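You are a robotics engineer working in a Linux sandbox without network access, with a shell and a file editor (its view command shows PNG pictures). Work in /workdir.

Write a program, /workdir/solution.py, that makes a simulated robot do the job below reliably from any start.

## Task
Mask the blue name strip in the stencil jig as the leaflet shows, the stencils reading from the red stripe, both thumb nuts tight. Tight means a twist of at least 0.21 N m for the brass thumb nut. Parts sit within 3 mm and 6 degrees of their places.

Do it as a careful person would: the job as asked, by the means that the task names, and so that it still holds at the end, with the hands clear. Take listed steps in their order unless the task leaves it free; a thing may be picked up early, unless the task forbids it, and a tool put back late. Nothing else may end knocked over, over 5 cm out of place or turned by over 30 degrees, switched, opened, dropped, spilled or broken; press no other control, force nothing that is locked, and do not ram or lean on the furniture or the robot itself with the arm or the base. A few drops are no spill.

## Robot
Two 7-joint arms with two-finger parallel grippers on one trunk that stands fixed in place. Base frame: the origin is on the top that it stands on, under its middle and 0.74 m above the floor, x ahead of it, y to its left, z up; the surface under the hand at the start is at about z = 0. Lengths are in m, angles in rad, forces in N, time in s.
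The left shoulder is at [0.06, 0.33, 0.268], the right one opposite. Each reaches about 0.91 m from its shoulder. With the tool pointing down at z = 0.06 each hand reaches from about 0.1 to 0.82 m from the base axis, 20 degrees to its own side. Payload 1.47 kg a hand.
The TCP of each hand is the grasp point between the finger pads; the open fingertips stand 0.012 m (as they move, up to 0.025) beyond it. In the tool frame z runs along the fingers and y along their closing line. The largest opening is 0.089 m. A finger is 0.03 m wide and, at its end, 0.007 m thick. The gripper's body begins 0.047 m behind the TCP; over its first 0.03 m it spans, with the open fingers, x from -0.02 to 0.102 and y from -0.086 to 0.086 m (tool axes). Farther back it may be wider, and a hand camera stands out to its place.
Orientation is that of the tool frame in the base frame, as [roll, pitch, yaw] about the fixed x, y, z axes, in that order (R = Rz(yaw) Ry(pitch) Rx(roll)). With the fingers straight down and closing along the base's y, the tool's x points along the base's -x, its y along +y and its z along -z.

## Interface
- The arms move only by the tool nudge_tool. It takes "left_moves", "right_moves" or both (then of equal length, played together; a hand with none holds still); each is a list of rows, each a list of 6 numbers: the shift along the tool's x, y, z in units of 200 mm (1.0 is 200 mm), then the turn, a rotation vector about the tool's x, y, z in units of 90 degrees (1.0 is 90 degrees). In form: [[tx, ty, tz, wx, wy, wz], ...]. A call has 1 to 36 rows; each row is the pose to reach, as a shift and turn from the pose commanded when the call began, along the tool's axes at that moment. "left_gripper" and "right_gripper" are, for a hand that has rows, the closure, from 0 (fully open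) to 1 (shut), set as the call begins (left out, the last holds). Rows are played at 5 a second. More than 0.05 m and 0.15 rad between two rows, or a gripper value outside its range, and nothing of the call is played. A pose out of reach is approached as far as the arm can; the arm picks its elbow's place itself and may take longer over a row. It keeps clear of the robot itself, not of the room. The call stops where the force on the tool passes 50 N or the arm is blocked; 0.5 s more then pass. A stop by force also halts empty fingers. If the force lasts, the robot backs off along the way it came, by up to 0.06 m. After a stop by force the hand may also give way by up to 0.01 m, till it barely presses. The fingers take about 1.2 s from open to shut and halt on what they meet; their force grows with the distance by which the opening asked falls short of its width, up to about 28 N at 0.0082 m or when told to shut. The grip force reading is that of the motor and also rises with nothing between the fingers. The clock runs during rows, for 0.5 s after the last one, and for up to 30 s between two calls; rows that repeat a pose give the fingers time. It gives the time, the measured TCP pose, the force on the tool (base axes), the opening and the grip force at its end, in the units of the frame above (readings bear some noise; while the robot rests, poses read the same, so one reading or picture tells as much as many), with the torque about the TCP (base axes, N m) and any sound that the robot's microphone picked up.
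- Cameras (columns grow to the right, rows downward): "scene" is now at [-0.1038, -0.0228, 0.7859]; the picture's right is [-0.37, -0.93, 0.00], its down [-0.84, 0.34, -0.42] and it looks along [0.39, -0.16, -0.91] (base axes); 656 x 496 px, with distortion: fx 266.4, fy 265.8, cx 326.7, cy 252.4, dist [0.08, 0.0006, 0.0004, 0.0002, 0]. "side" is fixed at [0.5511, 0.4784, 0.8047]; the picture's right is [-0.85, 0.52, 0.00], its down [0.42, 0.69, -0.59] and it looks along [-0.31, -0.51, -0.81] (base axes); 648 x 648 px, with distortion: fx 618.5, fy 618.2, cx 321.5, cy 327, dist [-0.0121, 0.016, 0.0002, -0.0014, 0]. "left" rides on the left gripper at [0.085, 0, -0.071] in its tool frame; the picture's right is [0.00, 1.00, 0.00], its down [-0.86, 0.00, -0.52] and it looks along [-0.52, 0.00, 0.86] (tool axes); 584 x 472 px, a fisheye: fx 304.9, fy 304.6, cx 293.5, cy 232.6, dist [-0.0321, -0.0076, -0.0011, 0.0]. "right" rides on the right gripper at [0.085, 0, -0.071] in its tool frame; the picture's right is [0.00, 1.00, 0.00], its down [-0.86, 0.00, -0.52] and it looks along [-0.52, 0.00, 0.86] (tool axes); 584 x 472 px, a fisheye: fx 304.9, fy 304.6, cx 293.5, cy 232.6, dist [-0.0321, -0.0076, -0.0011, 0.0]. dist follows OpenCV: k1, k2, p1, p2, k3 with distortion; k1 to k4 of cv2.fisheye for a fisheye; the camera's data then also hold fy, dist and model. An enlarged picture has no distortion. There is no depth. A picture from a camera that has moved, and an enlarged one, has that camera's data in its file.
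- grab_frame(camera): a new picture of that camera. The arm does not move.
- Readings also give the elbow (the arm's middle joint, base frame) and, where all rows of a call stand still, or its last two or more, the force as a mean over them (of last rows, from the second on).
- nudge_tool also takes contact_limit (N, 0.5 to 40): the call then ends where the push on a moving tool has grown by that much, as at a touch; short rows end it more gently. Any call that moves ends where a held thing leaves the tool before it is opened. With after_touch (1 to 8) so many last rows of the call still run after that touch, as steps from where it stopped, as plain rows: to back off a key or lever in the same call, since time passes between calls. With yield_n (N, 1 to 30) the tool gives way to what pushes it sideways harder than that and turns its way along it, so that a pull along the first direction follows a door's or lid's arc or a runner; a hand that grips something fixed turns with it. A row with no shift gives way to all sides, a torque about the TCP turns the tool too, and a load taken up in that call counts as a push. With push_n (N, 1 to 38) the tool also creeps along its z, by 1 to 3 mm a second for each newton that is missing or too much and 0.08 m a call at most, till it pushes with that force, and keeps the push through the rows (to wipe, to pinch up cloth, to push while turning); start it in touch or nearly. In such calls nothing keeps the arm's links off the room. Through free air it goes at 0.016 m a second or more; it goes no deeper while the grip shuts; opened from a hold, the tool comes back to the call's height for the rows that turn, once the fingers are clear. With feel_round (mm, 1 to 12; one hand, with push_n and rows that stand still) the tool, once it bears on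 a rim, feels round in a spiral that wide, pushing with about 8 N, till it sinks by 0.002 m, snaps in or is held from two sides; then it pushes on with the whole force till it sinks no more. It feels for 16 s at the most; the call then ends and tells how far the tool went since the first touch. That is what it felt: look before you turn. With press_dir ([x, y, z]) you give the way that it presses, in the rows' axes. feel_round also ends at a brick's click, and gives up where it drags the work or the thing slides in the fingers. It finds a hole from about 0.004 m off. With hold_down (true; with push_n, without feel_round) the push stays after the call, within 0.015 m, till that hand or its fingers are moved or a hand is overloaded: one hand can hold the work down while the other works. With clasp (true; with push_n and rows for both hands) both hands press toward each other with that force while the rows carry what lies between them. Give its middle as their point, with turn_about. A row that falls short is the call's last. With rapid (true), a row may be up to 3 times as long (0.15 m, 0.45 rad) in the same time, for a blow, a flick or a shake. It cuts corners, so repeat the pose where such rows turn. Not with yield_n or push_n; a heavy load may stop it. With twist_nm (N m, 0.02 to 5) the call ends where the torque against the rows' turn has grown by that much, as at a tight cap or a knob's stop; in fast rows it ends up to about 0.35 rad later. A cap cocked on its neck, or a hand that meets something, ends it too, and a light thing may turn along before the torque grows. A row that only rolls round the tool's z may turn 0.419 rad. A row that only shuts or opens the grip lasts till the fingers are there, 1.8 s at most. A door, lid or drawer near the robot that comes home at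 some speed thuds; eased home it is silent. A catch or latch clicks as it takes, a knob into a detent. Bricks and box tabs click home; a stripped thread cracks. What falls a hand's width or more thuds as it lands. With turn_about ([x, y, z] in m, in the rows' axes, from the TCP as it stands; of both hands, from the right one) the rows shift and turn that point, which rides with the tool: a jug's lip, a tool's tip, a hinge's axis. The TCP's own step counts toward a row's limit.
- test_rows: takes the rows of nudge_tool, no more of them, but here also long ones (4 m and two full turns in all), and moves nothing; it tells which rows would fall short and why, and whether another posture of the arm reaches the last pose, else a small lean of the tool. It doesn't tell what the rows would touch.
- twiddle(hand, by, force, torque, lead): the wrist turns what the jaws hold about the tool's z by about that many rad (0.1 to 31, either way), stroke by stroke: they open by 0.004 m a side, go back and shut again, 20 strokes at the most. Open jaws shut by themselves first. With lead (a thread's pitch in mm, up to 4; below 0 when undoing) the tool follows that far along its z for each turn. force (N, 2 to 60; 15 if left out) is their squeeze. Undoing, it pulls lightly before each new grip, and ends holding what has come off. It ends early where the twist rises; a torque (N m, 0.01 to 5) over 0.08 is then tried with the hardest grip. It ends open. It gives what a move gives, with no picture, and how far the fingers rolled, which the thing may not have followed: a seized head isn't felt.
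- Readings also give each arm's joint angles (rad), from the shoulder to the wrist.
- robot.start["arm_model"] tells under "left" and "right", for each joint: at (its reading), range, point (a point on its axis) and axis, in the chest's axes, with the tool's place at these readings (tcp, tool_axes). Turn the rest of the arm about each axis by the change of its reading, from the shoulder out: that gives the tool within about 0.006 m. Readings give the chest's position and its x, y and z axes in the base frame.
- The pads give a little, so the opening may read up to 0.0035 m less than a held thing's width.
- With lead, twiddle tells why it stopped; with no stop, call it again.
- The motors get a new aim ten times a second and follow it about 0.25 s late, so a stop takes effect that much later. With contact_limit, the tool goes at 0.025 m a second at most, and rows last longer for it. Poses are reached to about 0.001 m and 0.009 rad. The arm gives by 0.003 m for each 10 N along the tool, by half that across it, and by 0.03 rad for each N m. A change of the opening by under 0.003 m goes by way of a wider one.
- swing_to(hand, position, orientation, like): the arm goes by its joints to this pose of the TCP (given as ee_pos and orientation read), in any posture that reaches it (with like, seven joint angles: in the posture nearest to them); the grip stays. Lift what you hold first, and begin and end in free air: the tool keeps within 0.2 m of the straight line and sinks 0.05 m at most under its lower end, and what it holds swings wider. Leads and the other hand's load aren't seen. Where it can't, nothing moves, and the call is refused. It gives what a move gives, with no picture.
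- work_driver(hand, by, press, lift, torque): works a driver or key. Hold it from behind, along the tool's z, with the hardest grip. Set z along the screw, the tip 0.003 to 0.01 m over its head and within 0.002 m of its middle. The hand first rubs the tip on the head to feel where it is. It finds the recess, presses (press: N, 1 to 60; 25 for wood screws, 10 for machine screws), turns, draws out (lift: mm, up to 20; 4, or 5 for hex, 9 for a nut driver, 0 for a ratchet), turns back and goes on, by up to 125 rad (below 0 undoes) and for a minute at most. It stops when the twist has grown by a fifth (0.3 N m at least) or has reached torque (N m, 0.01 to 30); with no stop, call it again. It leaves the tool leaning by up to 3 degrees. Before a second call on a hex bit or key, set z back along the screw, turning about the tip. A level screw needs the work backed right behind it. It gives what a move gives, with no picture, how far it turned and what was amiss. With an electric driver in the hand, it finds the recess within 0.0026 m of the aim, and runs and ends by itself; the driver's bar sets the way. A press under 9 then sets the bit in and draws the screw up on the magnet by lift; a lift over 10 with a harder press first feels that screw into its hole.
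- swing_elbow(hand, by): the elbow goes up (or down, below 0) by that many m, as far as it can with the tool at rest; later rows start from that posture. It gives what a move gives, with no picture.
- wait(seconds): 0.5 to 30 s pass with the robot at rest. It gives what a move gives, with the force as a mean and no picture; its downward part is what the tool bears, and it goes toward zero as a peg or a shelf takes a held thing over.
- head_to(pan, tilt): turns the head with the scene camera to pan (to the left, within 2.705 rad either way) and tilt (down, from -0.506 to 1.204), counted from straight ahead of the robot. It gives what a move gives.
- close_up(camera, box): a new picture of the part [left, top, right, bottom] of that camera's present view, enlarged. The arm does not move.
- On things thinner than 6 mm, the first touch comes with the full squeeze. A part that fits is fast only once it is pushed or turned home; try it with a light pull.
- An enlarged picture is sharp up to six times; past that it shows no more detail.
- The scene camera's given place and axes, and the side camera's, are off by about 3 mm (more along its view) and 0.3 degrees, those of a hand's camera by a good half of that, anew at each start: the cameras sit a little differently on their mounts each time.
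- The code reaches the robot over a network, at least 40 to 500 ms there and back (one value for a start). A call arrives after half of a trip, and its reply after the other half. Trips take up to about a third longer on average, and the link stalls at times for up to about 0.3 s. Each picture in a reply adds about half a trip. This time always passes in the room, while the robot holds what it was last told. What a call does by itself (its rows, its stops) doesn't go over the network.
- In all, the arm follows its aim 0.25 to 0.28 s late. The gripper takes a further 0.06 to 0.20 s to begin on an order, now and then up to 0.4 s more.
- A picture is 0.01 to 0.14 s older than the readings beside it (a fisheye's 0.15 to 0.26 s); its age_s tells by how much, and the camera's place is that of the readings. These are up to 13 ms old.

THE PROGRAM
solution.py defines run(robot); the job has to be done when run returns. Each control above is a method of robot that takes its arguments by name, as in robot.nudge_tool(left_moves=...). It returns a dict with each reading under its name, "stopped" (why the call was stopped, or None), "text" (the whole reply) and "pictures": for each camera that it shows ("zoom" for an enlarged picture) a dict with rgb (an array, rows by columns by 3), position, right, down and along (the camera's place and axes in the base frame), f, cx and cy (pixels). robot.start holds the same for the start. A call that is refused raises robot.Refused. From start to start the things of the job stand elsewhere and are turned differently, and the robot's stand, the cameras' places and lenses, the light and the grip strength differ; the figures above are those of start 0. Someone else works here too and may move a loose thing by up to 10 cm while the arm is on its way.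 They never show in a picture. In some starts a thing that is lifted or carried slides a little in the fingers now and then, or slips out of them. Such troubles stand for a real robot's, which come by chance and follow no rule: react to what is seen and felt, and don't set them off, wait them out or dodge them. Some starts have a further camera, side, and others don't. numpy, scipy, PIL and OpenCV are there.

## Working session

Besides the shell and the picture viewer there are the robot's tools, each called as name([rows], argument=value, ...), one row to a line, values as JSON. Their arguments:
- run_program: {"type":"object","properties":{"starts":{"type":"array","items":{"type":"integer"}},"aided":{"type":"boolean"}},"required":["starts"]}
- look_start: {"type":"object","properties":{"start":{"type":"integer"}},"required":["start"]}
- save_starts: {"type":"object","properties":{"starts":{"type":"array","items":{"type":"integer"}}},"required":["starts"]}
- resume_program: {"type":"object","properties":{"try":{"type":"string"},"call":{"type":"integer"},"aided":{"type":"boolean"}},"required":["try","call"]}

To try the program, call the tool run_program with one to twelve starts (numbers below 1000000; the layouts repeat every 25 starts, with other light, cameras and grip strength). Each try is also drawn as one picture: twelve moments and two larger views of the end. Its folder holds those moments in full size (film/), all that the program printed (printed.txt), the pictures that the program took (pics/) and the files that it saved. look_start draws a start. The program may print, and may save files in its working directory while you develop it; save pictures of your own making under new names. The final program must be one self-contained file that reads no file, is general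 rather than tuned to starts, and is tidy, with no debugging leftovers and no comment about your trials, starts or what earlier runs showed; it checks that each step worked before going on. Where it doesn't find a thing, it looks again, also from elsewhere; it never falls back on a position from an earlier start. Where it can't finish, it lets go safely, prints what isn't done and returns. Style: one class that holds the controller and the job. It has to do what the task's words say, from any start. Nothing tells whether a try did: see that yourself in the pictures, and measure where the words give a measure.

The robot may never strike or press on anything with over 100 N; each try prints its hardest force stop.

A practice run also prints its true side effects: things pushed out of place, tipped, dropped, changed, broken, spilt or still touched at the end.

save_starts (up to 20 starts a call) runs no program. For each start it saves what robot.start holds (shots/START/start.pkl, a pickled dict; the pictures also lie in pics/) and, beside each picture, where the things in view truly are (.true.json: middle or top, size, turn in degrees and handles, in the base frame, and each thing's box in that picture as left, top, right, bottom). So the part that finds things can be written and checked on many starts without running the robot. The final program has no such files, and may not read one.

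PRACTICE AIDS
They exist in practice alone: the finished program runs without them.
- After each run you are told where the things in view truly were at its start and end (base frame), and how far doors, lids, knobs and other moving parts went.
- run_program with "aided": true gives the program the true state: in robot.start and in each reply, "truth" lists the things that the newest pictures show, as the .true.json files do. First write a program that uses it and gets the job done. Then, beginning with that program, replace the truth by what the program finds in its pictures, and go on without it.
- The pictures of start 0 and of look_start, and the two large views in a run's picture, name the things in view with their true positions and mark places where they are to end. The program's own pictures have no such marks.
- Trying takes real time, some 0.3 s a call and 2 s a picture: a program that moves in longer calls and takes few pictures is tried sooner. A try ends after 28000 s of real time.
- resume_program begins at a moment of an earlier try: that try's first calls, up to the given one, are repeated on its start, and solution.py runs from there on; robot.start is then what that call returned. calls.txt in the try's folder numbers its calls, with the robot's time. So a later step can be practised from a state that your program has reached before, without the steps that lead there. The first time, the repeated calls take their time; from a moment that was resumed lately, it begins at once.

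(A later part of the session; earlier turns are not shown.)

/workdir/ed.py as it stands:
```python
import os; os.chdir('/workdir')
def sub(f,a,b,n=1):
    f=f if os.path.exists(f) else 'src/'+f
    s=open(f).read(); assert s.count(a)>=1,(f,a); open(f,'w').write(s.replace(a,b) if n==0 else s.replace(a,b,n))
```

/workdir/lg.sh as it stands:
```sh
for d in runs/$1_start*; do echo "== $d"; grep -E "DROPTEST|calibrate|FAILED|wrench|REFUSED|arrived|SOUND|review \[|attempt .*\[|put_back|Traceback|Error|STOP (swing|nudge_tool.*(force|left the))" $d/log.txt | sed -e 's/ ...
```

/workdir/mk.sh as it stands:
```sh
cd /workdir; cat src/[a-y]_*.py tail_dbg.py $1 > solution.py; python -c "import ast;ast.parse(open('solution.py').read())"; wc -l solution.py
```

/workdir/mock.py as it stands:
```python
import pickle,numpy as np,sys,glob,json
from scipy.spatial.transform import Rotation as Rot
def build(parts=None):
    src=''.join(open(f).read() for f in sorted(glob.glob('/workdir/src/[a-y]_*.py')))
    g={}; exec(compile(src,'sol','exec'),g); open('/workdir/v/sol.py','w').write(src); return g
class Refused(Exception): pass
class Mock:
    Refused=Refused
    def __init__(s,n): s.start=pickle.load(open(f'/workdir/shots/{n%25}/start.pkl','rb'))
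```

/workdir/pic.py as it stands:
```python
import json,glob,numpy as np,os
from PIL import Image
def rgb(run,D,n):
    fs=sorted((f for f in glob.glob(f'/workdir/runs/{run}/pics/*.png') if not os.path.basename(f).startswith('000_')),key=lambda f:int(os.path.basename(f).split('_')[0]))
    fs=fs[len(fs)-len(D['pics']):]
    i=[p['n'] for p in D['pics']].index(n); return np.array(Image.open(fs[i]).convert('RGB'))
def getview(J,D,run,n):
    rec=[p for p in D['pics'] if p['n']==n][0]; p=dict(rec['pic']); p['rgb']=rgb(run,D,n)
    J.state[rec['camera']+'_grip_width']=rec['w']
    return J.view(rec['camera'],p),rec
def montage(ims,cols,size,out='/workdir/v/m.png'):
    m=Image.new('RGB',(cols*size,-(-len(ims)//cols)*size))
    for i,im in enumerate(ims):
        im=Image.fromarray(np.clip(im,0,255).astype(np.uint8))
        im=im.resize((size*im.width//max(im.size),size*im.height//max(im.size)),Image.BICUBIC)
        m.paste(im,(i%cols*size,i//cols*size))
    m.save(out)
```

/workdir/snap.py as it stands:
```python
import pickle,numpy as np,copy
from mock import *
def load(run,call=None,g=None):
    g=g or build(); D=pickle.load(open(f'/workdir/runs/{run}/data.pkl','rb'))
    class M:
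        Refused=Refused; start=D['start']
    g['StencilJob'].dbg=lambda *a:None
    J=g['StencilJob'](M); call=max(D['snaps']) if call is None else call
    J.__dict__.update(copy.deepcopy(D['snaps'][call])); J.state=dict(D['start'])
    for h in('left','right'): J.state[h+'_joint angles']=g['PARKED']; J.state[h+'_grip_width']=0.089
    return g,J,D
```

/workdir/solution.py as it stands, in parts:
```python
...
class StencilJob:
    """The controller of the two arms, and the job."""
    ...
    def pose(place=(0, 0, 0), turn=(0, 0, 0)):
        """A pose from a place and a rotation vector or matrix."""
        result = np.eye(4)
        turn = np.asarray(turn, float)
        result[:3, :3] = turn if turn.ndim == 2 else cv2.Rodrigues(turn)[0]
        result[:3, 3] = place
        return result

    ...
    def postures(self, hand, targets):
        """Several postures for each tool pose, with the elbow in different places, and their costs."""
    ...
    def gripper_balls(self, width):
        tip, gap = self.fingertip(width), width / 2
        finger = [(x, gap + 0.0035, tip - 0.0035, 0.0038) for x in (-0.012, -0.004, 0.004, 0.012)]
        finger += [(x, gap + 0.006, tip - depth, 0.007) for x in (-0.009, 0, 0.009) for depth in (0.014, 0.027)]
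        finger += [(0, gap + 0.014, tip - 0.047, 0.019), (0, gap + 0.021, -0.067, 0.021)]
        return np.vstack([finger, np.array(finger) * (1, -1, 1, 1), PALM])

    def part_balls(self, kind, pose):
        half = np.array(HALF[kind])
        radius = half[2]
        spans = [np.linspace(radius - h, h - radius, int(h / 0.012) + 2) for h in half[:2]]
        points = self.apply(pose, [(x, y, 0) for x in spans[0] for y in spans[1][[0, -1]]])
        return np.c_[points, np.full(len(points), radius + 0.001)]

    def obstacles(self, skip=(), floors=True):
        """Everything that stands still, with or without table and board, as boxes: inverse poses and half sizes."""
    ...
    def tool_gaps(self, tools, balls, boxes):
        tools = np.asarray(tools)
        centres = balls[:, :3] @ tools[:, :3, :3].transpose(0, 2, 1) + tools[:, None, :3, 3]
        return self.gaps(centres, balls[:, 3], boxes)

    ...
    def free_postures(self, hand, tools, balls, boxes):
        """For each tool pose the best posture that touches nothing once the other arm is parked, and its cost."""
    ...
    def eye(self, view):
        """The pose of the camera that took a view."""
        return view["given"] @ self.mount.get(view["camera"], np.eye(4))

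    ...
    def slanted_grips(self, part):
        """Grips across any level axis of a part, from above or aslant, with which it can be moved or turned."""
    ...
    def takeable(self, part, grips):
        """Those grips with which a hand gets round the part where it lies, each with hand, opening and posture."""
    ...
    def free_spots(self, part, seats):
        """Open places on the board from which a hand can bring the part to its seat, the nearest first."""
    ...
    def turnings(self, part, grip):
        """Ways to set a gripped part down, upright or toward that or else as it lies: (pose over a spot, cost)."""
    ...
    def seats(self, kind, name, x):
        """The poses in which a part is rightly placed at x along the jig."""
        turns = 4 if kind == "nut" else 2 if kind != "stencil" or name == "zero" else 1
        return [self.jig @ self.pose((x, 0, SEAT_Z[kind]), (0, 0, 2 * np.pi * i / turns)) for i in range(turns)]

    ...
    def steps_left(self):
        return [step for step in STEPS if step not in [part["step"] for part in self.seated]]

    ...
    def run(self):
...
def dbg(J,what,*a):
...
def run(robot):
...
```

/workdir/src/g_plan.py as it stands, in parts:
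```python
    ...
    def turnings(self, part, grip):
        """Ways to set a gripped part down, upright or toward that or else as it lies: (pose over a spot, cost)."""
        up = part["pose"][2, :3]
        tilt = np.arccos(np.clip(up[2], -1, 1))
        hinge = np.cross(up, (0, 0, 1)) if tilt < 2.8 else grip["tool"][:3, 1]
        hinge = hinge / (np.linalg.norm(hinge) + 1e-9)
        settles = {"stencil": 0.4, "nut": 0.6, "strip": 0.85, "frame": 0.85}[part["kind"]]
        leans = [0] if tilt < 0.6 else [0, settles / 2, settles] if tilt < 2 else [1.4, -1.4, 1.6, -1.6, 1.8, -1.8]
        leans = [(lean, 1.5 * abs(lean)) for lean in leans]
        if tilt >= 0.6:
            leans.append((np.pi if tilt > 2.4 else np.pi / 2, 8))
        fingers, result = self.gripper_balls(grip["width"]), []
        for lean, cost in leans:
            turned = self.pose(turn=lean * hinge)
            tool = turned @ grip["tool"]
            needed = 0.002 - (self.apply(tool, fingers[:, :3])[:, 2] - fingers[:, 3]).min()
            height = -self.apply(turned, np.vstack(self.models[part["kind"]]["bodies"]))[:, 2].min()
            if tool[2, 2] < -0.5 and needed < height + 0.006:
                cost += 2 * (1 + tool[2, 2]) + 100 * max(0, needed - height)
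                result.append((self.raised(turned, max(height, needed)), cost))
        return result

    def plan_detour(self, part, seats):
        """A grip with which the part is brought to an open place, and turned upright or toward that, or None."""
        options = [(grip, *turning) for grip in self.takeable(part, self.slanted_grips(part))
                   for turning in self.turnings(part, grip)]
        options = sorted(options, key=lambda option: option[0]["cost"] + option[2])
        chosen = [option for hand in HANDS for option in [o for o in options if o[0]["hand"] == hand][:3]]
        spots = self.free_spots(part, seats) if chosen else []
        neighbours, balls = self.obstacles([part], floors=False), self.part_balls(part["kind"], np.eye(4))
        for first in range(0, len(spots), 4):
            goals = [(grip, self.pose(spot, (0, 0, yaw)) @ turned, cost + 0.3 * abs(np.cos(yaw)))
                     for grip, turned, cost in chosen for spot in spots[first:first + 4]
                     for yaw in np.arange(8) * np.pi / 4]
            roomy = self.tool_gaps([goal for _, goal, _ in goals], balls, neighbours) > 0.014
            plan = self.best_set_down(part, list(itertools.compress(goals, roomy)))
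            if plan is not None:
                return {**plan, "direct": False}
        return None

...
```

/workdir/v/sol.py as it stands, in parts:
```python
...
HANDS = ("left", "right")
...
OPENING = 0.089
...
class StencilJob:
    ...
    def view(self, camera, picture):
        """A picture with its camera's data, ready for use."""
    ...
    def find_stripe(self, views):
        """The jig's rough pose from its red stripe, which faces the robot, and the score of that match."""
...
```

```bash
cd /workdir; cat > fin.sh <<'EOF'
cd /workdir
cat src/[a-y]_*.py | grep -v 'self\.dbg(' > solution.py
printf '\n\ndef run(robot):\n    StencilJob(robot).run()\n' >> solution.py
python -c "import ast;ast.parse(open('solution.py').read())"; wc -l solution.py; awk 'length>120' solution.py | wc -l; grep -c dbg solution.py; md5sum solution.py
EOF
sh fin.sh
cat > t32.py <<'EOF'
from snap import *
import time, itertools
np.set_printoptions(precision=3,suppress=True,linewidth=200)
g,J,D=load('031_start13',367); J.setbacks=[]; part=J.loose[0]; step=J.steps_left()[0]; seats=J.seats(*step)
print(part['pose'], step, J.jig)
options=[(grip,*t) for grip in J.takeable(part,J.slanted_grips(part)) for t in J.turnings(part,grip)]
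options=sorted(options,key=lambda o:o[0]['cost']+o[2]); print(len(options))
spots=J.free_spots(part,seats); print(spots)
nb,balls=J.obstacles([part],floors=False),J.part_balls('nut',np.eye(4))
for grip,turned,cost in options[:8]:
    goals=[(grip,J.pose(spot,(0,0,yaw))@turned,cost) for spot in spots[:4] for yaw in np.arange(8)*np.pi/4]
    roomy=J.tool_gaps([x[1] for x in goals],balls,nb)
    tools=np.array([x[1]@grip['tool'] for x in goals]); b=J.gripper_balls(grip['width']+0.01)
    print(grip['hand'],round(grip['cost'],2),round(cost,2),turned[2,3],roomy.max(),J.tool_gaps(tools,b,J.obstacles([part])).max(),J.postures(grip['hand'],tools)[1].min(),J.free_postures(grip['hand'],tools,b,J.obstacles([part]))[1].min())
EOF
python t32.py
```

```text
1541 solution.py
0
0
1f8a6d35c04e2679aa5ecf53abb0fc88  solution.py
[[-0.093  0.012 -0.996  0.141]
 [ 0.996  0.017 -0.093 -0.271]
 [ 0.015 -1.    -0.014  0.014]
 [ 0.     0.     0.     1.   ]] ('nut', 'nut', 0.146) [[-0.001  1.    -0.     0.322]
 [-1.    -0.001  0.    -0.06 ]
 [ 0.     0.     1.     0.   ]
 [ 0.     0.     0.     1.   ]]
61
[[ 0.382 -0.36   0.009]
 [ 0.322 -0.31   0.009]
 [ 0.202 -0.21   0.009]
 [ 0.382 -0.31   0.009]
 [ 0.202 -0.16   0.009]
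 [ 0.202 -0.11   0.009]
 [ 0.202 -0.06   0.009]
 [ 0.202  0.19   0.009]
 [ 0.202 -0.01   0.009]
 [ 0.202  0.04   0.009]
 [ 0.262  0.24   0.009]
 [ 0.322  0.24   0.009]
 [ 0.432 -0.26   0.009]
 [ 0.262  0.19   0.009]
 [ 0.382  0.24   0.009]
 [ 0.202  0.09   0.009]
 [ 0.322  0.19   0.009]
 [ 0.432  0.24   0.009]
 [ 0.202  0.14   0.009]
 [ 0.382  0.19   0.009]
 [ 0.432  0.19   0.009]
 [ 0.432  0.09   0.009]
 [ 0.432  0.14   0.009]]
right 6.41 2.31 0.016311597560094336 0.07001280028758025 -0.0020340770979588537 0.14682833998347022 inf
right 6.89 2.31 0.016311597560094336 0.07001280028758025 -0.0020340770979588537 0.14682833998347022 inf
right 7.94 2.17 0.014837997471253889 0.06980518114029383 -0.002034077385019288 0.1438035773001148 inf
right 7.95 2.17 0.014837997471253889 0.06980518114029383 -0.002034077385019288 0.1438035773001148 inf
right 8.89 2.02 0.013364397382413438 0.06962446585134507 -0.0020340776720797244 0.14075201301521392 inf
right 9.88 2.02 0.013364397382413438 0.06962446585134507 -0.0020340776720797244 0.14075201301521392 inf
right 5.07 8.35 0.014158929828801082 0.07439760919785493 0.009923554335825138 0.007989748391597908 0.010080095970365452
right 5.48 8.37 0.014158929828801082 0.07439760919785493 0.003677546311191901 0.008170831814897844 0.07224392209483672
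```

```bash
cd /workdir; cat > /tmp/e.py <<'EOF'
from ed import sub
sub('g_plan.py','''        fingers, result = self.gripper_balls(grip["width"]), []
''','''        fingers, result = np.vstack([self.gripper_balls(min(grip["width"] + spare, OPENING)) for spare in (0, 0.01)]), []
''')
sub('g_plan.py','''        chosen = [option for hand in HANDS for option in [o for o in options if o[0]["hand"] == hand][:3]]
        spots = self.free_spots(part, seats) if chosen else []
        neighbours, balls = self.obstacles([part], floors=False), self.part_balls(part["kind"], np.eye(4))
        for first in range(0, len(spots), 4):
            goals = [(grip, self.pose(spot, (0, 0, yaw)) @ turned, cost + 0.3 * abs(np.cos(yaw)))
                     for grip, turned, cost in chosen for spot in spots[first:first + 4]
                     for yaw in np.arange(8) * np.pi / 4]
            roomy = self.tool_gaps([goal for _, goal, _ in goals], balls, neighbours) > 0.014
''','''        by_hand = [[option for option in options if option[0]["hand"] == hand] for hand in HANDS]
        spots = self.free_spots(part, seats) if options else []
        neighbours, balls = self.obstacles([part], floors=False), self.part_balls(part["kind"], np.eye(4))
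        for rank, first in itertools.product(range(0, min(12, max(map(len, by_hand))), 3), range(0, len(spots), 4)):
            goals = [(grip, self.pose(spot, (0, 0, yaw)) @ turned, cost + 0.3 * abs(np.cos(yaw)))
                     for mine in by_hand for grip, turned, cost in mine[rank:rank + 3]
                     for spot in spots[first:first + 4] for yaw in np.arange(8) * np.pi / 4]
            roomy = self.tool_gaps([goal for _, goal, _ in goals], balls, neighbours) > 0.014
''')
sub('g_plan.py','''        fingers, result = np.vstack([self.gripper_balls(min(grip["width"] + spare, OPENING)) for spare in (0, 0.01)]), []
''','''        fingers = np.vstack([self.gripper_balls(min(grip["width"] + spare, OPENING)) for spare in (0, 0.01)])
        result = []
''')
EOF
PYTHONPATH=/workdir python /tmp/e.py; cat t21.py; time python t21.py
```

```text
from snap import *
import time
np.set_printoptions(precision=3,suppress=True,linewidth=200)
for run,call in(('031_start13',367),('031_start10',373),('031_start10',497)):
  g,J,D=load(run,call); J.setbacks=[]
  for i in range(4):
    t=time.time(); step=J.steps_left()[0]; part,plan=J.choose(step)
    if plan is None: print('none'); break
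    T=part['pose']@plan['tool']; G=plan['goal']@plan['tool']
    print(run,part['name'],f"up {part['pose'][2,2]:.2f}",plan['hand'],plan['direct'],round(plan['cost'],2),plan['width'],round(plan['opening'],3),plan.get('roomy'),'part in tool',np.linalg.inv(plan['tool'])[:3,3]*1000,'z',T[:3,2],'->',round(G[2,2],2),'goal',(np.linalg.inv(J.jig)@plan['goal'])[:3,3],f"up {plan['goal'][2,2]:.2f}",round(time.time()-t,1))
    if plan['direct']: break
    goal=plan['goal']; up=goal[2,2]; want=1 if up>0.7 else 0 if up>-0.5 else -1
    ax=np.cross(goal[:3,2],(0,0,1.)); ang=np.arccos(np.clip(up,-1,1))-np.arccos(want)
    part['pose']=J.pose(goal[:3,3],J.pose(turn=ang*ax/(np.linalg.norm(ax)+1e-9))[:3,:3]@goal[:3,:3]); part['pose']=J.raised(part['pose'],-J.afloat(part['kind'],part['pose']))
031_start13 nut up -0.01 right False 11.86 0.017 0.025 False part in tool [ 6.    -0.    28.998] z [ 0.053 -0.432 -0.9  ] -> -0.51 goal [0.3   0.06  0.026] up 0.83 4.0
031_start13 nut up 1.00 right True 1.33 0.03 0.048 True part in tool [ 0.    -0.    22.172] z [ 0. -0. -1.] -> -1.0 goal [ 0.146 -0.     0.061] up 1.00 0.4
031_start10 nut up -1.00 right False 6.55 0.03 0.048 True part in tool [ 4.929 -0.    20.913] z [-0.022  0.434 -0.9  ] -> -0.62 goal [0.3   0.06  0.028] up -0.23 1.5
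031_start10 nut up -0.00 left False 2.68 0.03 0.048 True part in tool [ 2.251  0.    21.759] z [ 0.308 -0.308 -0.9  ] -> -0.87 goal [ 0.3   -0.     0.021] up 0.83 3.5
031_start10 nut up 1.00 left True 0.6 0.03 0.048 True part in tool [-0.     0.    22.172] z [-0.  0. -1.] -> -1.0 goal [0.146 0.    0.061] up 1.00 0.4
031_start10 nut up -1.00 right False 5.92 0.03 0.048 True part in tool [ 4.82  -0.    20.968] z [-0.301 -0.315 -0.9  ] -> -0.66 goal [0.3   0.06  0.028] up -0.23 2.2
031_start10 nut up -0.00 left False 2.72 0.03 0.048 True part in tool [ 2.251 -0.    21.759] z [ 0.308 -0.308 -0.9  ] -> -0.87 goal [ 0.3   -0.     0.021] up 0.83 2.9
031_start10 nut up 1.00 left True 0.6 0.03 0.048 True part in tool [ 0.    -0.    22.172] z [-0.  0. -1.] -> -1.0 goal [0.146 0.    0.061] up 1.00 0.4
real	0m16.149s
user	0m14.611s
sys	0m1.566s
```

```bash
cd /workdir; sh mk.sh
```

```text
1626 solution.py
```

run_program(starts=[13,38,14,15,16,17,18,20,21,22,24], aided=true)

```text
start 13: the program ran to its end; ended at 1059 s after 468 calls; force stops 0; side effects: none; picture: runs/034_start13/film.png
truly, at the start (base frame, m): blue name strip middle [0.168, -0.026, 0.019], turned -118.0 degrees; arrow stencil middle [0.044, 0.213, 0.01], turned 175.0 degrees; one stencil middle [0.428, 0.221, 0.019], turned 101.0 degrees; zero stencil middle [0.325, 0.301, 0.019], turned -80.0 degrees; zero stencil middle [0.283, 0.211, 0.019], turned 57.0 degrees; letter stencil middle [0.175, 0.147, 0.019], turned -4.0 degrees; star stencil middle [0.431, 0.097, 0.019], turned 12.0 degrees; black clamp frame middle [0.338, -0.451, 0.016], turned -12.0 degrees; brass thumb nut middle [0.457, -0.292, 0.018], turned -67.0 degrees; brass thumb nut middle [0.141, -0.27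, 0.015], turned -85.0 degrees; stencil leaflet middle [0.586, -0.06, 0.142], turned -90.0 degrees; stencil work board middle [0.422, -0.06, 0.009], turned -90.0 degrees; stencil jig middle [0.322, -0.06, 0.036], turned -90.0 degrees
truly, at the end (base frame, m): blue name strip middle [0.321, -0.061, 0.031], turned -90.0 degrees; arrow stencil middle [0.32, 0.04, 0.033], turned -90.0 degrees; one stencil middle [0.32, 0.0, 0.033], turned -90.0 degrees; zero stencil middle [0.321, -0.08, 0.033], turned -90.0 degrees; zero stencil middle [0.321, -0.04, 0.033], turned 90.0 degrees; letter stencil middle [0.321, -0.12, 0.033], turned -90.0 degrees; star stencil middle [0.322, -0.16, 0.033], turned -90.0 degrees; black clamp frame middle [0.321, -0.061, 0.048], turned 90.0 degrees; brass thumb nut middle [0.322, 0.086, 0.062], turned -94.0 degrees; brass thumb nut middle [0.322, -0.206, 0.062], turned -36.0 degrees
seated 10 t 1058 calls 468

start 38: the program ran to its end; ended at 1223 s after 484 calls; force stops 0; side effects: none; picture: runs/034_start38/film.png
truly, at the start (base frame, m): blue name strip middle [0.168, -0.026, 0.019], turned -119.0 degrees; arrow stencil middle [0.044, 0.213, 0.01], turned 175.0 degrees; one stencil middle [0.428, 0.221, 0.019], turned 101.0 degrees; zero stencil middle [0.325, 0.301, 0.019], turned -80.0 degrees; zero stencil middle [0.283, 0.211, 0.019], turned 57.0 degrees; letter stencil middle [0.175, 0.147, 0.019], turned -4.0 degrees; star stencil middle [0.431, 0.097, 0.019], turned 12.0 degrees; black clamp frame middle [0.338, -0.451, 0.016], turned -12.0 degrees; brass thumb nut middle [0.457, -0.292, 0.018], turned -67.0 degrees; brass thumb nut middle [0.141, -0.27, 0.015], turned -85.0 degrees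; stencil leaflet middle [0.586, -0.06, 0.142], turned -90.0 degrees; stencil jig middle [0.322, -0.06, 0.036], turned -90.0 degrees; stencil work board middle [0.422, -0.06, 0.009], turned -90.0 degrees
truly, at the end (base frame, m): blue name strip middle [0.321, -0.06, 0.031], turned -90.0 degrees; arrow stencil middle [0.322, 0.041, 0.033], turned -90.0 degrees; one stencil middle [0.321, 0.001, 0.033], turned -90.0 degrees; zero stencil middle [0.321, -0.04, 0.033], turned -90.0 degrees; zero stencil middle [0.321, -0.08, 0.033], turned 90.0 degrees; letter stencil middle [0.321, -0.119, 0.033], turned -90.0 degrees; star stencil middle [0.322, -0.16, 0.033], turned -90.0 degrees; black clamp frame middle [0.322, -0.06, 0.048], turned 90.0 degrees; brass thumb nut middle [0.322, 0.086, 0.062], turned -8.0 degrees; brass thumb nut middle [0.321, -0.206, 0.062], turned 84.0 degrees
seated 10 t 1223 calls 484

start 14: the program ran to its end; ended at 56 s after 28 calls; force stops 0; side effects: none; picture: runs/034_start14/film.png
truly, at the start (base frame, m): blue name strip middle [0.216, -0.086, 0.019], turned 95.0 degrees; arrow stencil middle [0.144, 0.201, 0.01], turned -127.0 degrees; one stencil middle [0.197, 0.108, 0.015], turned -78.0 degrees; zero stencil middle [0.536, 0.166, 0.019], turned -44.0 degrees; zero stencil middle [0.356, 0.214, 0.019], turned -131.0 degrees; letter stencil middle [0.403, 0.337, 0.01], turned 39.0 degrees; star stencil middle [0.436, 0.161, 0.019], turned -107.0 degrees; black clamp frame middle [0.417, -0.46, 0.019], turned 25.0 degrees; brass thumb nut middle [0.221, -0.304, 0.018], turned -13.0 degrees; brass thumb nut middle [0.484, -0.148, 0.018], turned -123.0 degrees; stencil leaflet middle [0.636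, -0.11, 0.142], turned -90.0 degrees; stencil jig middle [0.372, -0.11, 0.036], turned -90.0 degrees; stencil work board middle [0.472, -0.11, 0.009], turned -90.0 degrees
truly, at the end (base frame, m): blue name strip middle [0.216, -0.086, 0.019], turned 95.0 degrees; arrow stencil middle [0.144, 0.201, 0.01], turned -127.0 degrees; one stencil middle [0.197, 0.108, 0.015], turned -78.0 degrees; zero stencil middle [0.536, 0.166, 0.019], turned -44.0 degrees; zero stencil middle [0.356, 0.214, 0.019], turned -131.0 degrees; letter stencil middle [0.403, 0.337, 0.01], turned 39.0 degrees; star stencil middle [0.436, 0.161, 0.019], turned -107.0 degrees; black clamp frame middle [0.417, -0.46, 0.019], turned 25.0 degrees; brass thumb nut middle [0.221, -0.304, 0.018], turned -13.0 degrees; brass thumb nut middle [0.484, -0.148, 0.018], turned -123.0 degrees
Not done: the strip is not in its place.
Not done: the arrow is not in its place.
Not done: the one is not in its place.
Not done: the zero is not in its place.
Not done: the zero is not in its place.
Not done: the letter is not in its place.
Not done: the star is not in its place.
Not done: the frame is not in its place.
Not done: the nut is not in its place.
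Not done: the nut is not in its place.
seated 0 t 56 calls 28

start 15: the program ran to its end; ended at 854 s after 356 calls; force stops 0; side effects: none; picture: runs/034_start15/film.png
truly, at the start (base frame, m): blue name strip middle [0.252, -0.11, 0.019], turned -90.0 degrees; arrow stencil middle [0.377, 0.178, 0.019], turned -73.0 degrees; one stencil middle [0.486, 0.088, 0.019], turned -62.0 degrees; zero stencil middle [0.495, -0.024, 0.019], turned -178.0 degrees; zero stencil middle [0.412, 0.286, 0.015], turned -21.0 degrees; letter stencil middle [0.189, -0.009, 0.015], turned -27.0 degrees; star stencil middle [0.202, 0.222, 0.015], turned -75.0 degrees; black clamp frame middle [0.337, -0.455, 0.019], turned 8.0 degrees; brass thumb nut middle [0.36, -0.322, 0.018], turned 120.0 degrees; brass thumb nut middle [0.21, -0.279, 0.018], turned 125.0 degrees; stencil jig middle [0.372, -0.11, 0.036], turned -90.0 degrees; stencil leaflet middle [0.636, -0.11, 0.142], turned -90.0 degrees; stencil work board middle [0.472, -0.11, 0.009], turned -90.0 degrees
truly, at the end (base frame, m): blue name strip middle [0.371, -0.109, 0.031], turned -90.0 degrees; arrow stencil middle [0.371, -0.01, 0.033], turned -90.0 degrees; one stencil middle [0.371, -0.05, 0.033], turned -90.0 degrees; zero stencil middle [0.371, -0.129, 0.033], turned -90.0 degrees; zero stencil middle [0.37, -0.089, 0.033], turned -90.0 degrees; letter stencil middle [0.371, -0.169, 0.033], turned -90.0 degrees; star stencil middle [0.371, -0.209, 0.033], turned -90.0 degrees; black clamp frame middle [0.371, -0.11, 0.048], turned 90.0 degrees; brass thumb nut middle [0.372, 0.037, 0.062], turned 86.0 degrees; brass thumb nut middle [0.372, -0.255, 0.062], turned 173.0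 degrees
seated 10 t 854 calls 356

start 16: the program ran to its end; ended at 878 s after 349 calls; force stops 0; side effects: none; picture: runs/034_start16/film.png
truly, at the start (base frame, m): blue name strip middle [0.185, 0.054, 0.016], turned -111.0 degrees; arrow stencil middle [0.325, 0.268, 0.019], turned 86.0 degrees; one stencil middle [0.404, 0.342, 0.019], turned -61.0 degrees; zero stencil middle [0.07, 0.172, 0.01], turned 144.0 degrees; zero stencil middle [0.315, 0.336, 0.019], turned -48.0 degrees; letter stencil middle [0.47, 0.125, 0.019], turned 100.0 degrees; star stencil middle [0.531, 0.343, 0.019], turned 81.0 degrees; black clamp frame middle [0.417, -0.354, 0.022], turned -174.0 degrees; brass thumb nut middle [0.092, -0.206, 0.009], turned 27.0 degrees; brass thumb nut middle [0.284, -0.199, 0.018], turned -157.0 degrees; stencil leaflet middle [0.636, -0.01, 0.142], turned -90.0 degrees; stencil work board middle [0.472, -0.01, 0.009], turned -90.0 degrees; stencil jig middle [0.372, -0.01, 0.036], turned -90.0 degrees
truly, at the end (base frame, m): blue name strip middle [0.372, -0.01, 0.031], turned -90.0 degrees; arrow stencil middle [0.371, 0.089, 0.033], turned -90.0 degrees; one stencil middle [0.371, 0.05, 0.033], turned -90.0 degrees; zero stencil middle [0.372, -0.03, 0.033], turned 90.0 degrees; zero stencil middle [0.372, 0.01, 0.033], turned -90.0 degrees; letter stencil middle [0.372, -0.071, 0.033], turned -90.0 degrees; star stencil middle [0.373, -0.111, 0.033], turned -90.0 degrees; black clamp frame middle [0.373, -0.01, 0.048], turned -90.0 degrees; brass thumb nut middle [0.372, -0.156, 0.062], turned -96.0 degrees; brass thumb nut middle [0.372, 0.136, 0.062], turned -94.0 degrees
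seated 10 t 878 calls 349

start 17: the program ran to its end; ended at 904 s after 371 calls; force stops 0; side effects: none; picture: runs/034_start17/film.png
truly, at the start (base frame, m): blue name strip middle [0.23, -0.234, 0.019], turned 108.0 degrees; arrow stencil middle [0.351, 0.056, 0.015], turned -138.0 degrees; one stencil middle [0.203, 0.048, 0.015], turned -89.0 degrees; zero stencil middle [0.524, -0.054, 0.019], turned 45.0 degrees; zero stencil middle [0.045, -0.148, 0.01], turned 79.0 degrees; letter stencil middle [0.495, -0.28, 0.019], turned -21.0 degrees; star stencil middle [0.461, 0.038, 0.019], turned -104.0 degrees; black clamp frame middle [0.277, -0.617, 0.022], turned -3.0 degrees; brass thumb nut middle [0.209, -0.409, 0.018], turned 75.0 degrees; brass thumb nut middle [0.268, -0.426, 0.018], turned -64.0 degrees; stencil jig middle [0.372, -0.31, 0.036], turned -90.0 degrees; stencil work board middle [0.472, -0.31, 0.009], turned -90.0 degrees; stencil leaflet middle [0.636, -0.31, 0.142], turned -90.0 degrees
truly, at the end (base frame, m): blue name strip middle [0.371, -0.309, 0.031], turned 90.0 degrees; arrow stencil middle [0.371, -0.21, 0.033], turned -90.0 degrees; one stencil middle [0.371, -0.25, 0.033], turned -90.0 degrees; zero stencil middle [0.371, -0.29, 0.033], turned 90.0 degrees; zero stencil middle [0.372, -0.329, 0.033], turned -90.0 degrees; letter stencil middle [0.371, -0.369, 0.033], turned -90.0 degrees; star stencil middle [0.371, -0.409, 0.033], turned -90.0 degrees; black clamp frame middle [0.371, -0.31, 0.048], turned 90.0 degrees; brass thumb nut middle [0.372, -0.455, 0.062], turned 113.0 degrees; brass thumb nut middle [0.372, -0.163, 0.062], turned -96.0 degrees
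seated 10 t 904 calls 371

start 18: the program ran to its end; ended at 817 s after 331 calls; force stops 0; side effects: none; picture: runs/034_start18/film.png
truly, at the start (base frame, m): blue name strip middle [0.177, 0.057, 0.016], turned -58.0 degrees; arrow stencil middle [0.477, -0.074, 0.019], turned -175.0 degrees; one stencil middle [0.216, 0.322, 0.019], turned 175.0 degrees; zero stencil middle [0.482, 0.064, 0.019], turned 152.0 degrees; zero stencil middle [0.345, 0.213, 0.019], turned -52.0 degrees; letter stencil middle [0.468, 0.375, 0.015], turned -62.0 degrees; star stencil middle [0.3, 0.32, 0.019], turned -34.0 degrees; black clamp frame middle [0.459, -0.381, 0.017], turned -164.0 degrees; brass thumb nut middle [0.132, -0.136, 0.009], turned 53.0 degrees; brass thumb nut middle [0.212, -0.192, 0.018], turned -176.0 degrees; stencil leaflet middle [0.636, -0.01, 0.142], turned -90.0 degrees; stencil work board middle [0.472, -0.01, 0.009], turned -90.0 degrees; stencil jig middle [0.372, -0.01, 0.036], turned -90.0 degrees
truly, at the end (base frame, m): blue name strip middle [0.371, -0.009, 0.031], turned -90.0 degrees; arrow stencil middle [0.371, 0.091, 0.033], turned -90.0 degrees; one stencil middle [0.371, 0.051, 0.033], turned -90.0 degrees; zero stencil middle [0.371, -0.029, 0.033], turned 90.0 degrees; zero stencil middle [0.372, 0.011, 0.033], turned -90.0 degrees; letter stencil middle [0.372, -0.07, 0.033], turned -90.0 degrees; star stencil middle [0.371, -0.109, 0.033], turned -90.0 degrees; black clamp frame middle [0.372, -0.01, 0.048], turned -90.0 degrees; brass thumb nut middle [0.372, -0.156, 0.062], turned 24.0 degrees; brass thumb nut middle [0.372, 0.136, 0.062], turned -124.0 degrees
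seated 10 t 817 calls 331

start 20: the program ran to its end; ended at 845 s after 327 calls; force stops 0; side effects: none; picture: runs/034_start20/film.png
truly, at the start (base frame, m): blue name strip middle [0.178, -0.093, 0.019], turned 98.0 degrees; arrow stencil middle [0.418, 0.286, 0.01], turned 28.0 degrees; one stencil middle [0.271, 0.071, 0.019], turned 3.0 degrees; zero stencil middle [0.134, 0.155, 0.014], turned 25.0 degrees; zero stencil middle [0.361, 0.072, 0.019], turned 34.0 degrees; letter stencil middle [0.482, 0.119, 0.019], turned 49.0 degrees; star stencil middle [0.353, 0.174, 0.019], turned -144.0 degrees; black clamp frame middle [0.224, -0.478, 0.022], turned -172.0 degrees; brass thumb nut middle [0.328, -0.366, 0.018], turned -16.0 degrees; brass thumb nut middle [0.424, -0.29, 0.018], turned 47.0 degrees; stencil leaflet middle [0.586, -0.16, 0.142], turned -90.0 degrees; stencil work board middle [0.422, -0.16, 0.009], turned -90.0 degrees; stencil jig middle [0.322, -0.16, 0.036], turned -90.0 degrees
truly, at the end (base frame, m): blue name strip middle [0.322, -0.16, 0.031], turned 90.0 degrees; arrow stencil middle [0.323, -0.06, 0.033], turned -90.0 degrees; one stencil middle [0.323, -0.1, 0.033], turned -90.0 degrees; zero stencil middle [0.323, -0.18, 0.033], turned 90.0 degrees; zero stencil middle [0.323, -0.14, 0.033], turned 90.0 degrees; letter stencil middle [0.322, -0.22, 0.033], turned -90.0 degrees; star stencil middle [0.322, -0.26, 0.033], turned -90.0 degrees; black clamp frame middle [0.322, -0.16, 0.048], turned -90.0 degrees; brass thumb nut middle [0.322, -0.306, 0.062], turned -159.0 degrees; brass thumb nut middle [0.322, -0.014, 0.062], turned 24.0 degrees
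seated 10 t 845 calls 327

start 21: the program ran to its end; ended at 1091 s after 480 calls; force stops 0; side effects: none; picture: runs/034_start21/film.png
truly, at the start (base frame, m): blue name strip middle [0.197, -0.071, 0.016], turned -89.0 degrees; arrow stencil middle [0.486, -0.175, 0.019], turned 151.0 degrees; one stencil middle [0.333, 0.256, 0.019], turned -93.0 degrees; zero stencil middle [0.184, 0.27, 0.01], turned -46.0 degrees; zero stencil middle [0.073, 0.142, 0.01], turned -156.0 degrees; letter stencil middle [0.126, 0.015, 0.01], turned 78.0 degrees; star stencil middle [0.432, 0.175, 0.019], turned -24.0 degrees; black clamp frame middle [0.372, -0.455, 0.017], turned -46.0 degrees; brass thumb nut middle [0.161, -0.315, 0.009], turned -160.0 degrees; brass thumb nut middle [0.495, -0.056, 0.018], turned -42.0 degrees; stencil jig middle [0.372, -0.11, 0.036], turned -90.0 degrees; stencil work board middle [0.472, -0.11, 0.009], turned -90.0 degrees; stencil leaflet middle [0.636, -0.11, 0.142], turned -90.0 degrees
truly, at the end (base frame, m): blue name strip middle [0.372, -0.11, 0.031], turned -90.0 degrees; arrow stencil middle [0.372, -0.01, 0.033], turned -90.0 degrees; one stencil middle [0.372, -0.05, 0.033], turned -90.0 degrees; zero stencil middle [0.373, -0.13, 0.033], turned 90.0 degrees; zero stencil middle [0.372, -0.09, 0.033], turned 90.0 degrees; letter stencil middle [0.373, -0.17, 0.033], turned -90.0 degrees; star stencil middle [0.373, -0.211, 0.033], turned -90.0 degrees; black clamp frame middle [0.372, -0.11, 0.048], turned 90.0 degrees; brass thumb nut middle [0.372, -0.257, 0.062], turned -35.0 degrees; brass thumb nut middle [0.372, 0.035, 0.062], turned -65.0 degrees
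seated 10 t 1091 calls 480

start 22: the program ran to its end; ended at 1146 s after 395 calls; force stops 0; side effects: none; picture: runs/034_start22/film.png
truly, at the start (base frame, m): blue name strip middle [0.229, -0.024, 0.019], turned -88.0 degrees; arrow stencil middle [0.206, 0.219, 0.015], turned -88.0 degrees; one stencil middle [0.216, 0.332, 0.015], turned -59.0 degrees; zero stencil middle [0.21, 0.151, 0.015], turned 92.0 degrees; zero stencil middle [0.434, 0.329, 0.019], turned 12.0 degrees; letter stencil middle [0.348, 0.341, 0.019], turned 156.0 degrees; star stencil middle [0.383, 0.43, 0.01], turned -103.0 degrees; black clamp frame middle [0.331, -0.322, 0.02], turned 179.0 degrees; brass thumb nut middle [0.137, -0.01, 0.009], turned 113.0 degrees; brass thumb nut middle [0.477, -0.177, 0.018], turned -116.0 degrees; stencil leaflet middle [0.636, -0.01, 0.142], turned -90.0 degrees; stencil work board middle [0.472, -0.01, 0.009], turned -90.0 degrees; stencil jig middle [0.372, -0.01, 0.036], turned -90.0 degrees
truly, at the end (base frame, m): blue name strip middle [0.372, -0.01, 0.031], turned -90.0 degrees; arrow stencil middle [0.372, 0.09, 0.033], turned -89.0 degrees; one stencil middle [0.372, 0.05, 0.033], turned -90.0 degrees; zero stencil middle [0.372, 0.01, 0.033], turned 90.0 degrees; zero stencil middle [0.373, -0.03, 0.033], turned -90.0 degrees; letter stencil middle [0.372, -0.07, 0.033], turned -90.0 degrees; star stencil middle [0.373, -0.11, 0.033], turned -90.0 degrees; black clamp frame middle [0.372, -0.01, 0.048], turned -90.0 degrees; brass thumb nut middle [0.372, -0.155, 0.062], turned 82.0 degrees; brass thumb nut middle [0.372, 0.137, 0.062], turned 27.0 degrees
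seated 10 t 1146 calls 395

start 24: the program ran to its end; ended at 1066 s after 450 calls; force stops 0; side effects: none; picture: runs/034_start24/film.png
truly, at the start (base frame, m): blue name strip middle [0.202, -0.16, 0.019], turned -90.0 degrees; arrow stencil middle [0.201, 0.082, 0.019], turned -142.0 degrees; one stencil middle [0.093, -0.037, 0.01], turned 171.0 degrees; zero stencil middle [0.406, 0.072, 0.019], turned -61.0 degrees; zero stencil middle [0.178, 0.211, 0.015], turned -102.0 degrees; letter stencil middle [0.343, 0.279, 0.01], turned -159.0 degrees; star stencil middle [0.047, 0.178, 0.01], turned 137.0 degrees; black clamp frame middle [0.269, -0.463, 0.02], turned 14.0 degrees; brass thumb nut middle [0.053, -0.189, 0.009], turned -89.0 degrees; brass thumb nut middle [0.114, -0.23, 0.009], turned 175.0 degrees; stencil leaflet middle [0.586, -0.16, 0.142], turned -90.0 degrees; stencil jig middle [0.322, -0.16, 0.036], turned -90.0 degrees; stencil work board middle [0.422, -0.16, 0.009], turned -90.0 degrees
truly, at the end (base frame, m): blue name strip middle [0.322, -0.159, 0.031], turned -90.0 degrees; arrow stencil middle [0.322, -0.06, 0.033], turned -90.0 degrees; one stencil middle [0.322, -0.1, 0.033], turned -90.0 degrees; zero stencil middle [0.322, -0.14, 0.033], turned -90.0 degrees; zero stencil middle [0.323, -0.18, 0.033], turned 90.0 degrees; letter stencil middle [0.322, -0.219, 0.033], turned -90.0 degrees; star stencil middle [0.323, -0.26, 0.033], turned -90.0 degrees; black clamp frame middle [0.322, -0.16, 0.048], turned 90.0 degrees; brass thumb nut middle [0.322, -0.013, 0.062], turned 24.0 degrees; brass thumb nut middle [0.322, -0.305, 0.062], turned 143.0 degrees
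seated 10 t 1066 calls 450
```

```bash
cd /workdir; cat runs/034_start14/log.txt; cat runs/034_start14/calls.txt | cut -c1-140; ls runs/034_start14/pics | grep png; sh lg.sh 034
```

```text
1 5.5 s swing_to
2 8.3 s swing_to
3 11.5 s swing_to
4 12.2 s grab_frame
5 14.7 s swing_to
6 15.9 s swing_to
7 16.6 s grab_frame
8 17.3 s grab_frame
9 20.4 s swing_to
10 22.0 s swing_to
11 22.6 s grab_frame
12 25.3 s swing_to
13 27.4 s swing_to
14 28.0 s grab_frame
15 28.8 s grab_frame
16 31.9 s swing_to
17 33.9 s swing_to
18 34.5 s grab_frame
19 37.2 s swing_to
20 39.6 s swing_to
21 40.2 s grab_frame
22 41.0 s grab_frame
23 44.1 s swing_to
24 47.1 s swing_to
25 47.7 s grab_frame
26 52.0 s swing_to
27 54.9 s swing_to
28 55.9 s swing_to
000_left.png
000_right.png
000_scene.png
000_side.png
006_right.png
009_scene.png
010_right.png
014_right.png
018_scene.png
019_right.png
023_right.png
027_scene.png
028_right.png
032_right.png
== runs/034_start13
#27 t47 calibrate True [321.7 -59.6] -0.2 [([ 0.4,  0. ,  1.5, -1.6, -1.3, -1.3]), ([ 1.6, -0.9,  0.3,  0. ,  0.1,  0.7])]
  #214 STOP swing_to : the held thing left the tool
#214 t357 travel FAILED
#214 t357 bring FAILED
#214 t357 attempt star [[0.328, -0.152, 0.0]]
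#311 t651 wrench max 0.46 n 12
#323 t671 arrived short [-0.  1. 20.  4.  4. -0.] []
#325 t674 grasp FAILED
#325 t674 attempt nut [[0.141, -0.27, 0.014]]
#338 t697 arrived short [-0.  1. 19.  1.  1. -0.] []
#340 t699 grasp FAILED
#340 t699 attempt nut [[0.141, -0.271, 0.014]]
#353 t722 arrived short [ 0.  1. 20.  2.  0. -0.] []
#355 t724 grasp FAILED
#355 t724 attempt nut [[0.141, -0.27, 0.014]]
#391 t794 grasp FAILED
#391 t794 attempt nut [[0.385, -0.312, 0.023]]
#458 t1045 wrench max 0.4 n 17
  detours 14 low shows: 0.59 nut;0.62 nut;0.62 nut;0.62 nut; low held: 0.73;0.75; retries: 2
== runs/034_start14
  detours 0 low shows:  low held:  retries: 0
== runs/034_start15
#27 t46 calibrate True [ 371.6 -109.5] -1.2 [([ 0.3,  0.1, -1. , -0.3, -0.6,  0.1]), ([ 1.9,  1. , -0.2, -0.2,  0.8, -0.3])]
#166 t258 arrived short [-0.  1.  5. -2. -2.  6.] []
#168 t261 arrived short [ 0. -0. -4. -0. -2.  0.] []
#276 t577 wrench max 0.34 n 18
#349 t844 wrench max 0.33 n 18
  detours 2 low shows: 0.67 nut;0.69 frame;0.70 nut;0.71 nut; low held: 0.73;0.75; retries: 0
== runs/034_start16
#27 t46 calibrate True [372.4  -9.7] -0.3 [([ 1.1,  1.1,  4.5, -2.7, -0.3, -0.5]), ([-0.8,  3.7,  3.6, -1.1,  1. ,  0.7])]
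#288 t618 wrench max 0.42 n 2
#340 t864 wrench max 0.43 n 7
  detours 2 low shows: 0.55 nut;0.59 nut;0.70 frame;0.71 frame; low held: 0.73;0.74; retries: 6
== runs/034_start17
#28 t48 calibrate True [ 372.1 -309.7] -1.5 [([ 0.3,  2.2,  1. , -1.3, -3.5, -0.3]), ([ 1.3, -0.9,  4. , -0.7,  0.4, -0.8])]
#93 t166 arrived short [ 2. -0.  5.  1.  5.  0.] []
#95 t170 arrived short [-2.  1. -4. -5. -6.  0.] []
#163 t282 grasp FAILED
#163 t282 attempt zero [[0.045, -0.149, 0.011]]
#302 t648 wrench max 0.37 n 18
#364 t894 wrench max 0.38 n 18
  detours 5 low shows: 0.00 zero;0.66 nut;0.68 nut;0.69 frame; low held: 0.75;0.78; retries: 4
== runs/034_start18
#27 t45 calibrate True [371.8  -9.9] -2.9 [([ 0. ,  1.7, -0.7, -1.4,  2.6, -0.3]), ([0.6, 0.7, 0.5, 0.4, 1. , 1.2])]
#290 t606 wrench max 0.46 n 2
#322 t803 wrench max 0.41 n 7
  detours 0 low shows: 0.68 frame;0.70 nut;0.72 frame;0.72 nut; low held: 0.72;0.74; retries: 10
== runs/034_start20
#27 t50 calibrate True [ 321.9 -159.3] 1.3 [([ 0.3,  2.5, -3. , -2.3,  1.2,  2.7]), ([-0.4,  0.6, -1.5,  0.8,  0.3, -2.1])]
#277 t622 wrench max 0.42 n 12
#320 t834 wrench max 0.38 n 18
  detours 0 low shows: 0.64 nut;0.68 nut;0.72 nut;0.74 frame; low held: 0.75;0.79; retries: 2
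== runs/034_start21
#27 t45 calibrate True [ 372.4 -109.5] 0.3 [([ 1.2,  1.2,  0. , -1.1,  2.1,  1.1]), ([-1.1,  1. , -0. ,  3. ,  1.1, -0.3])]
#294 t617 wrench max 0.45 n 2
#316 t660 grasp FAILED
#316 t660 attempt nut [[0.161, -0.315, 0.009]]
#367 t781 tighten FAILED
#367 t781 attempt nut [[0.374, -0.258, 0.0]]
  #386 STOP nudge_tool : the held thing left the tool
#386 t817 lift FAILED
#386 t817 attempt nut [[0.365, -0.264, 0.0]]
#473 t1081 wrench max 0.45 n 2
  detours 10 low shows: 0.08 nut;0.16 nut;0.68 nut;0.70 frame; low held: 0.71;0.75; retries: 6
== runs/034_start22
#27 t43 calibrate True [372.8  -9.5] -1.9 [([ 0.5,  0.5,  1.3,  0.6,  1.2, -1.6]), ([ 1.9,  0.1, -3.8,  3.8,  0.2,  1.6])]
#271 t650 tighten FAILED
#271 t650 attempt nut [[0.372, 0.134, 0.0]]
#292 t682 grasp FAILED
#292 t682 attempt nut [[0.369, 0.063, 0.058]]
#342 t919 wrench max 0.4 n 2
#386 t1133 wrench max 0.38 n 18
  detours 4 low shows: 0.14 nut;0.33 nut;0.64 nut;0.69 nut; low held: 0.57;0.69; retries: 8
== runs/034_start24
#27 t50 calibrate True [ 322.7 -160.1] 0.0 [([-0.7,  0.4, -0.9,  2. , -1.1, -0. ]), ([ 0.4,  0.1, -3.2,  1.6,  0.6, -0.2])]
  REFUSED swing_to it found no way there; nothing moved
#289 t479 travel FAILED
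#330 t700 wrench max 0.39 n 18
  #347 STOP swing_to : the held thing left the tool
  #347 SOUND thud
#347 t740 travel FAILED
#347 t740 bring FAILED
#347 t740 attempt nut [[0.154, -0.101, 0.0]]
#361 t772 grasp FAILED
#361 t772 attempt nut [[0.116, -0.208, 0.009]]
#442 t1050 wrench max 0.4 n 17
  detours 4 low shows: 0.01 nut;0.67 nut;0.68 nut;0.71 nut; low held: 0.74;0.74; retries: 7
== runs/034_start38
#27 t57 calibrate True [322.2 -60.1] -1.1 [([ 2.2, -0.7, -0. ,  0.6, -0.2, -1.9]), ([-0.1,  0.9,  0.4, -1.6, -0.6,  1.4])]
#261 t506 arrived short [  5.   1.  -1.   3. -10.   0.] []
#273 t526 lift FAILED
#273 t526 attempt nut [[0.458, -0.291, 0.0]]
  #274 STOP swing_to : the held thing left the tool
#274 t527 travel FAILED
#318 t753 wrench max 0.38 n 18
#330 t777 arrived short [ 0. -1. 18.  0. -3.  2.] []
#332 t780 grasp FAILED
#332 t780 attempt nut [[0.142, -0.27, 0.015]]
#345 t806 arrived short [ 1. -0. 19. -2.  4. -3.] []
#347 t809 grasp FAILED
#347 t809 attempt nut [[0.141, -0.271, 0.014]]
#360 t835 arrived short [ 1.  0. 22.  3. -0.  2.] []
#362 t838 grasp FAILED
#362 t838 attempt nut [[0.142, -0.27, 0.015]]
  REFUSED swing_to it found no way there; nothing moved
#379 t872 travel FAILED
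#379 t872 bring FAILED
#388 t887 put_back 
#474 t1205 wrench max 0.38 n 18
  detours 14 low shows: 0.60 nut;0.65 nut;0.68 nut;0.69 nut; low held: 0.72;0.77; retries: 2
```

```bash
cd /workdir; python - <<'EOF'
from pic import *
fs=['000_scene','000_side','000_right','006_right','010_right','014_right']
montage([np.array(Image.open(f'runs/034_start14/pics/{f}.png').convert('RGB')) for f in fs],3,520)
EOF
cat > t33.py <<'EOF'
from snap import *
from pic import *
import glob,json
g,J,D=load('034_start14'); J.jig=None
views=[J.view(c,p) for c,p in D['start']['pictures'].items()]
J.state=dict(D['start'])
views=[J.view(c,p) for c,p in D['start']['pictures'].items()]
jig,s=J.find_stripe(views); print(jig[:2,3],s)
for v in views:
    jig,s=J.find_stripe([v]); print(v['camera'],jig[:2,3],s)
for p in D['pics']:
    v,rec=getview(J,D,'034_start14',p['n']); jig,s=J.find_stripe([v]); print(p['n'],p['camera'],jig[:2,3].round(3),round(s,2))
EOF
python t33.py
```

```text
[ 0.374 -0.11 ] 0.7984673976898193
scene [ 0.362 -0.014] 0.462249219417572
right [ 0.374 -0.11 ] 0.7463566064834595
left [ 0.371 -0.107] 0.7541120052337646
side [ 0.374 -0.11 ] 0.8759984970092773
4 right [ 0.371 -0.113] 0.57
7 scene [ 0.362 -0.113] 0.91
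8 right [ 0.371 -0.11 ] 0.56
11 right [ 0.371 -0.11 ] 0.53
14 scene [ 0.362 -0.116] 0.91
15 right [ 0.368 -0.107] 0.9
18 right [ 0.371 -0.11 ] 0.55
21 scene [ 0.362 -0.116] 0.88
22 right [ 0.371 -0.113] 0.93
25 right [ 0.371 -0.113] 0.55
```

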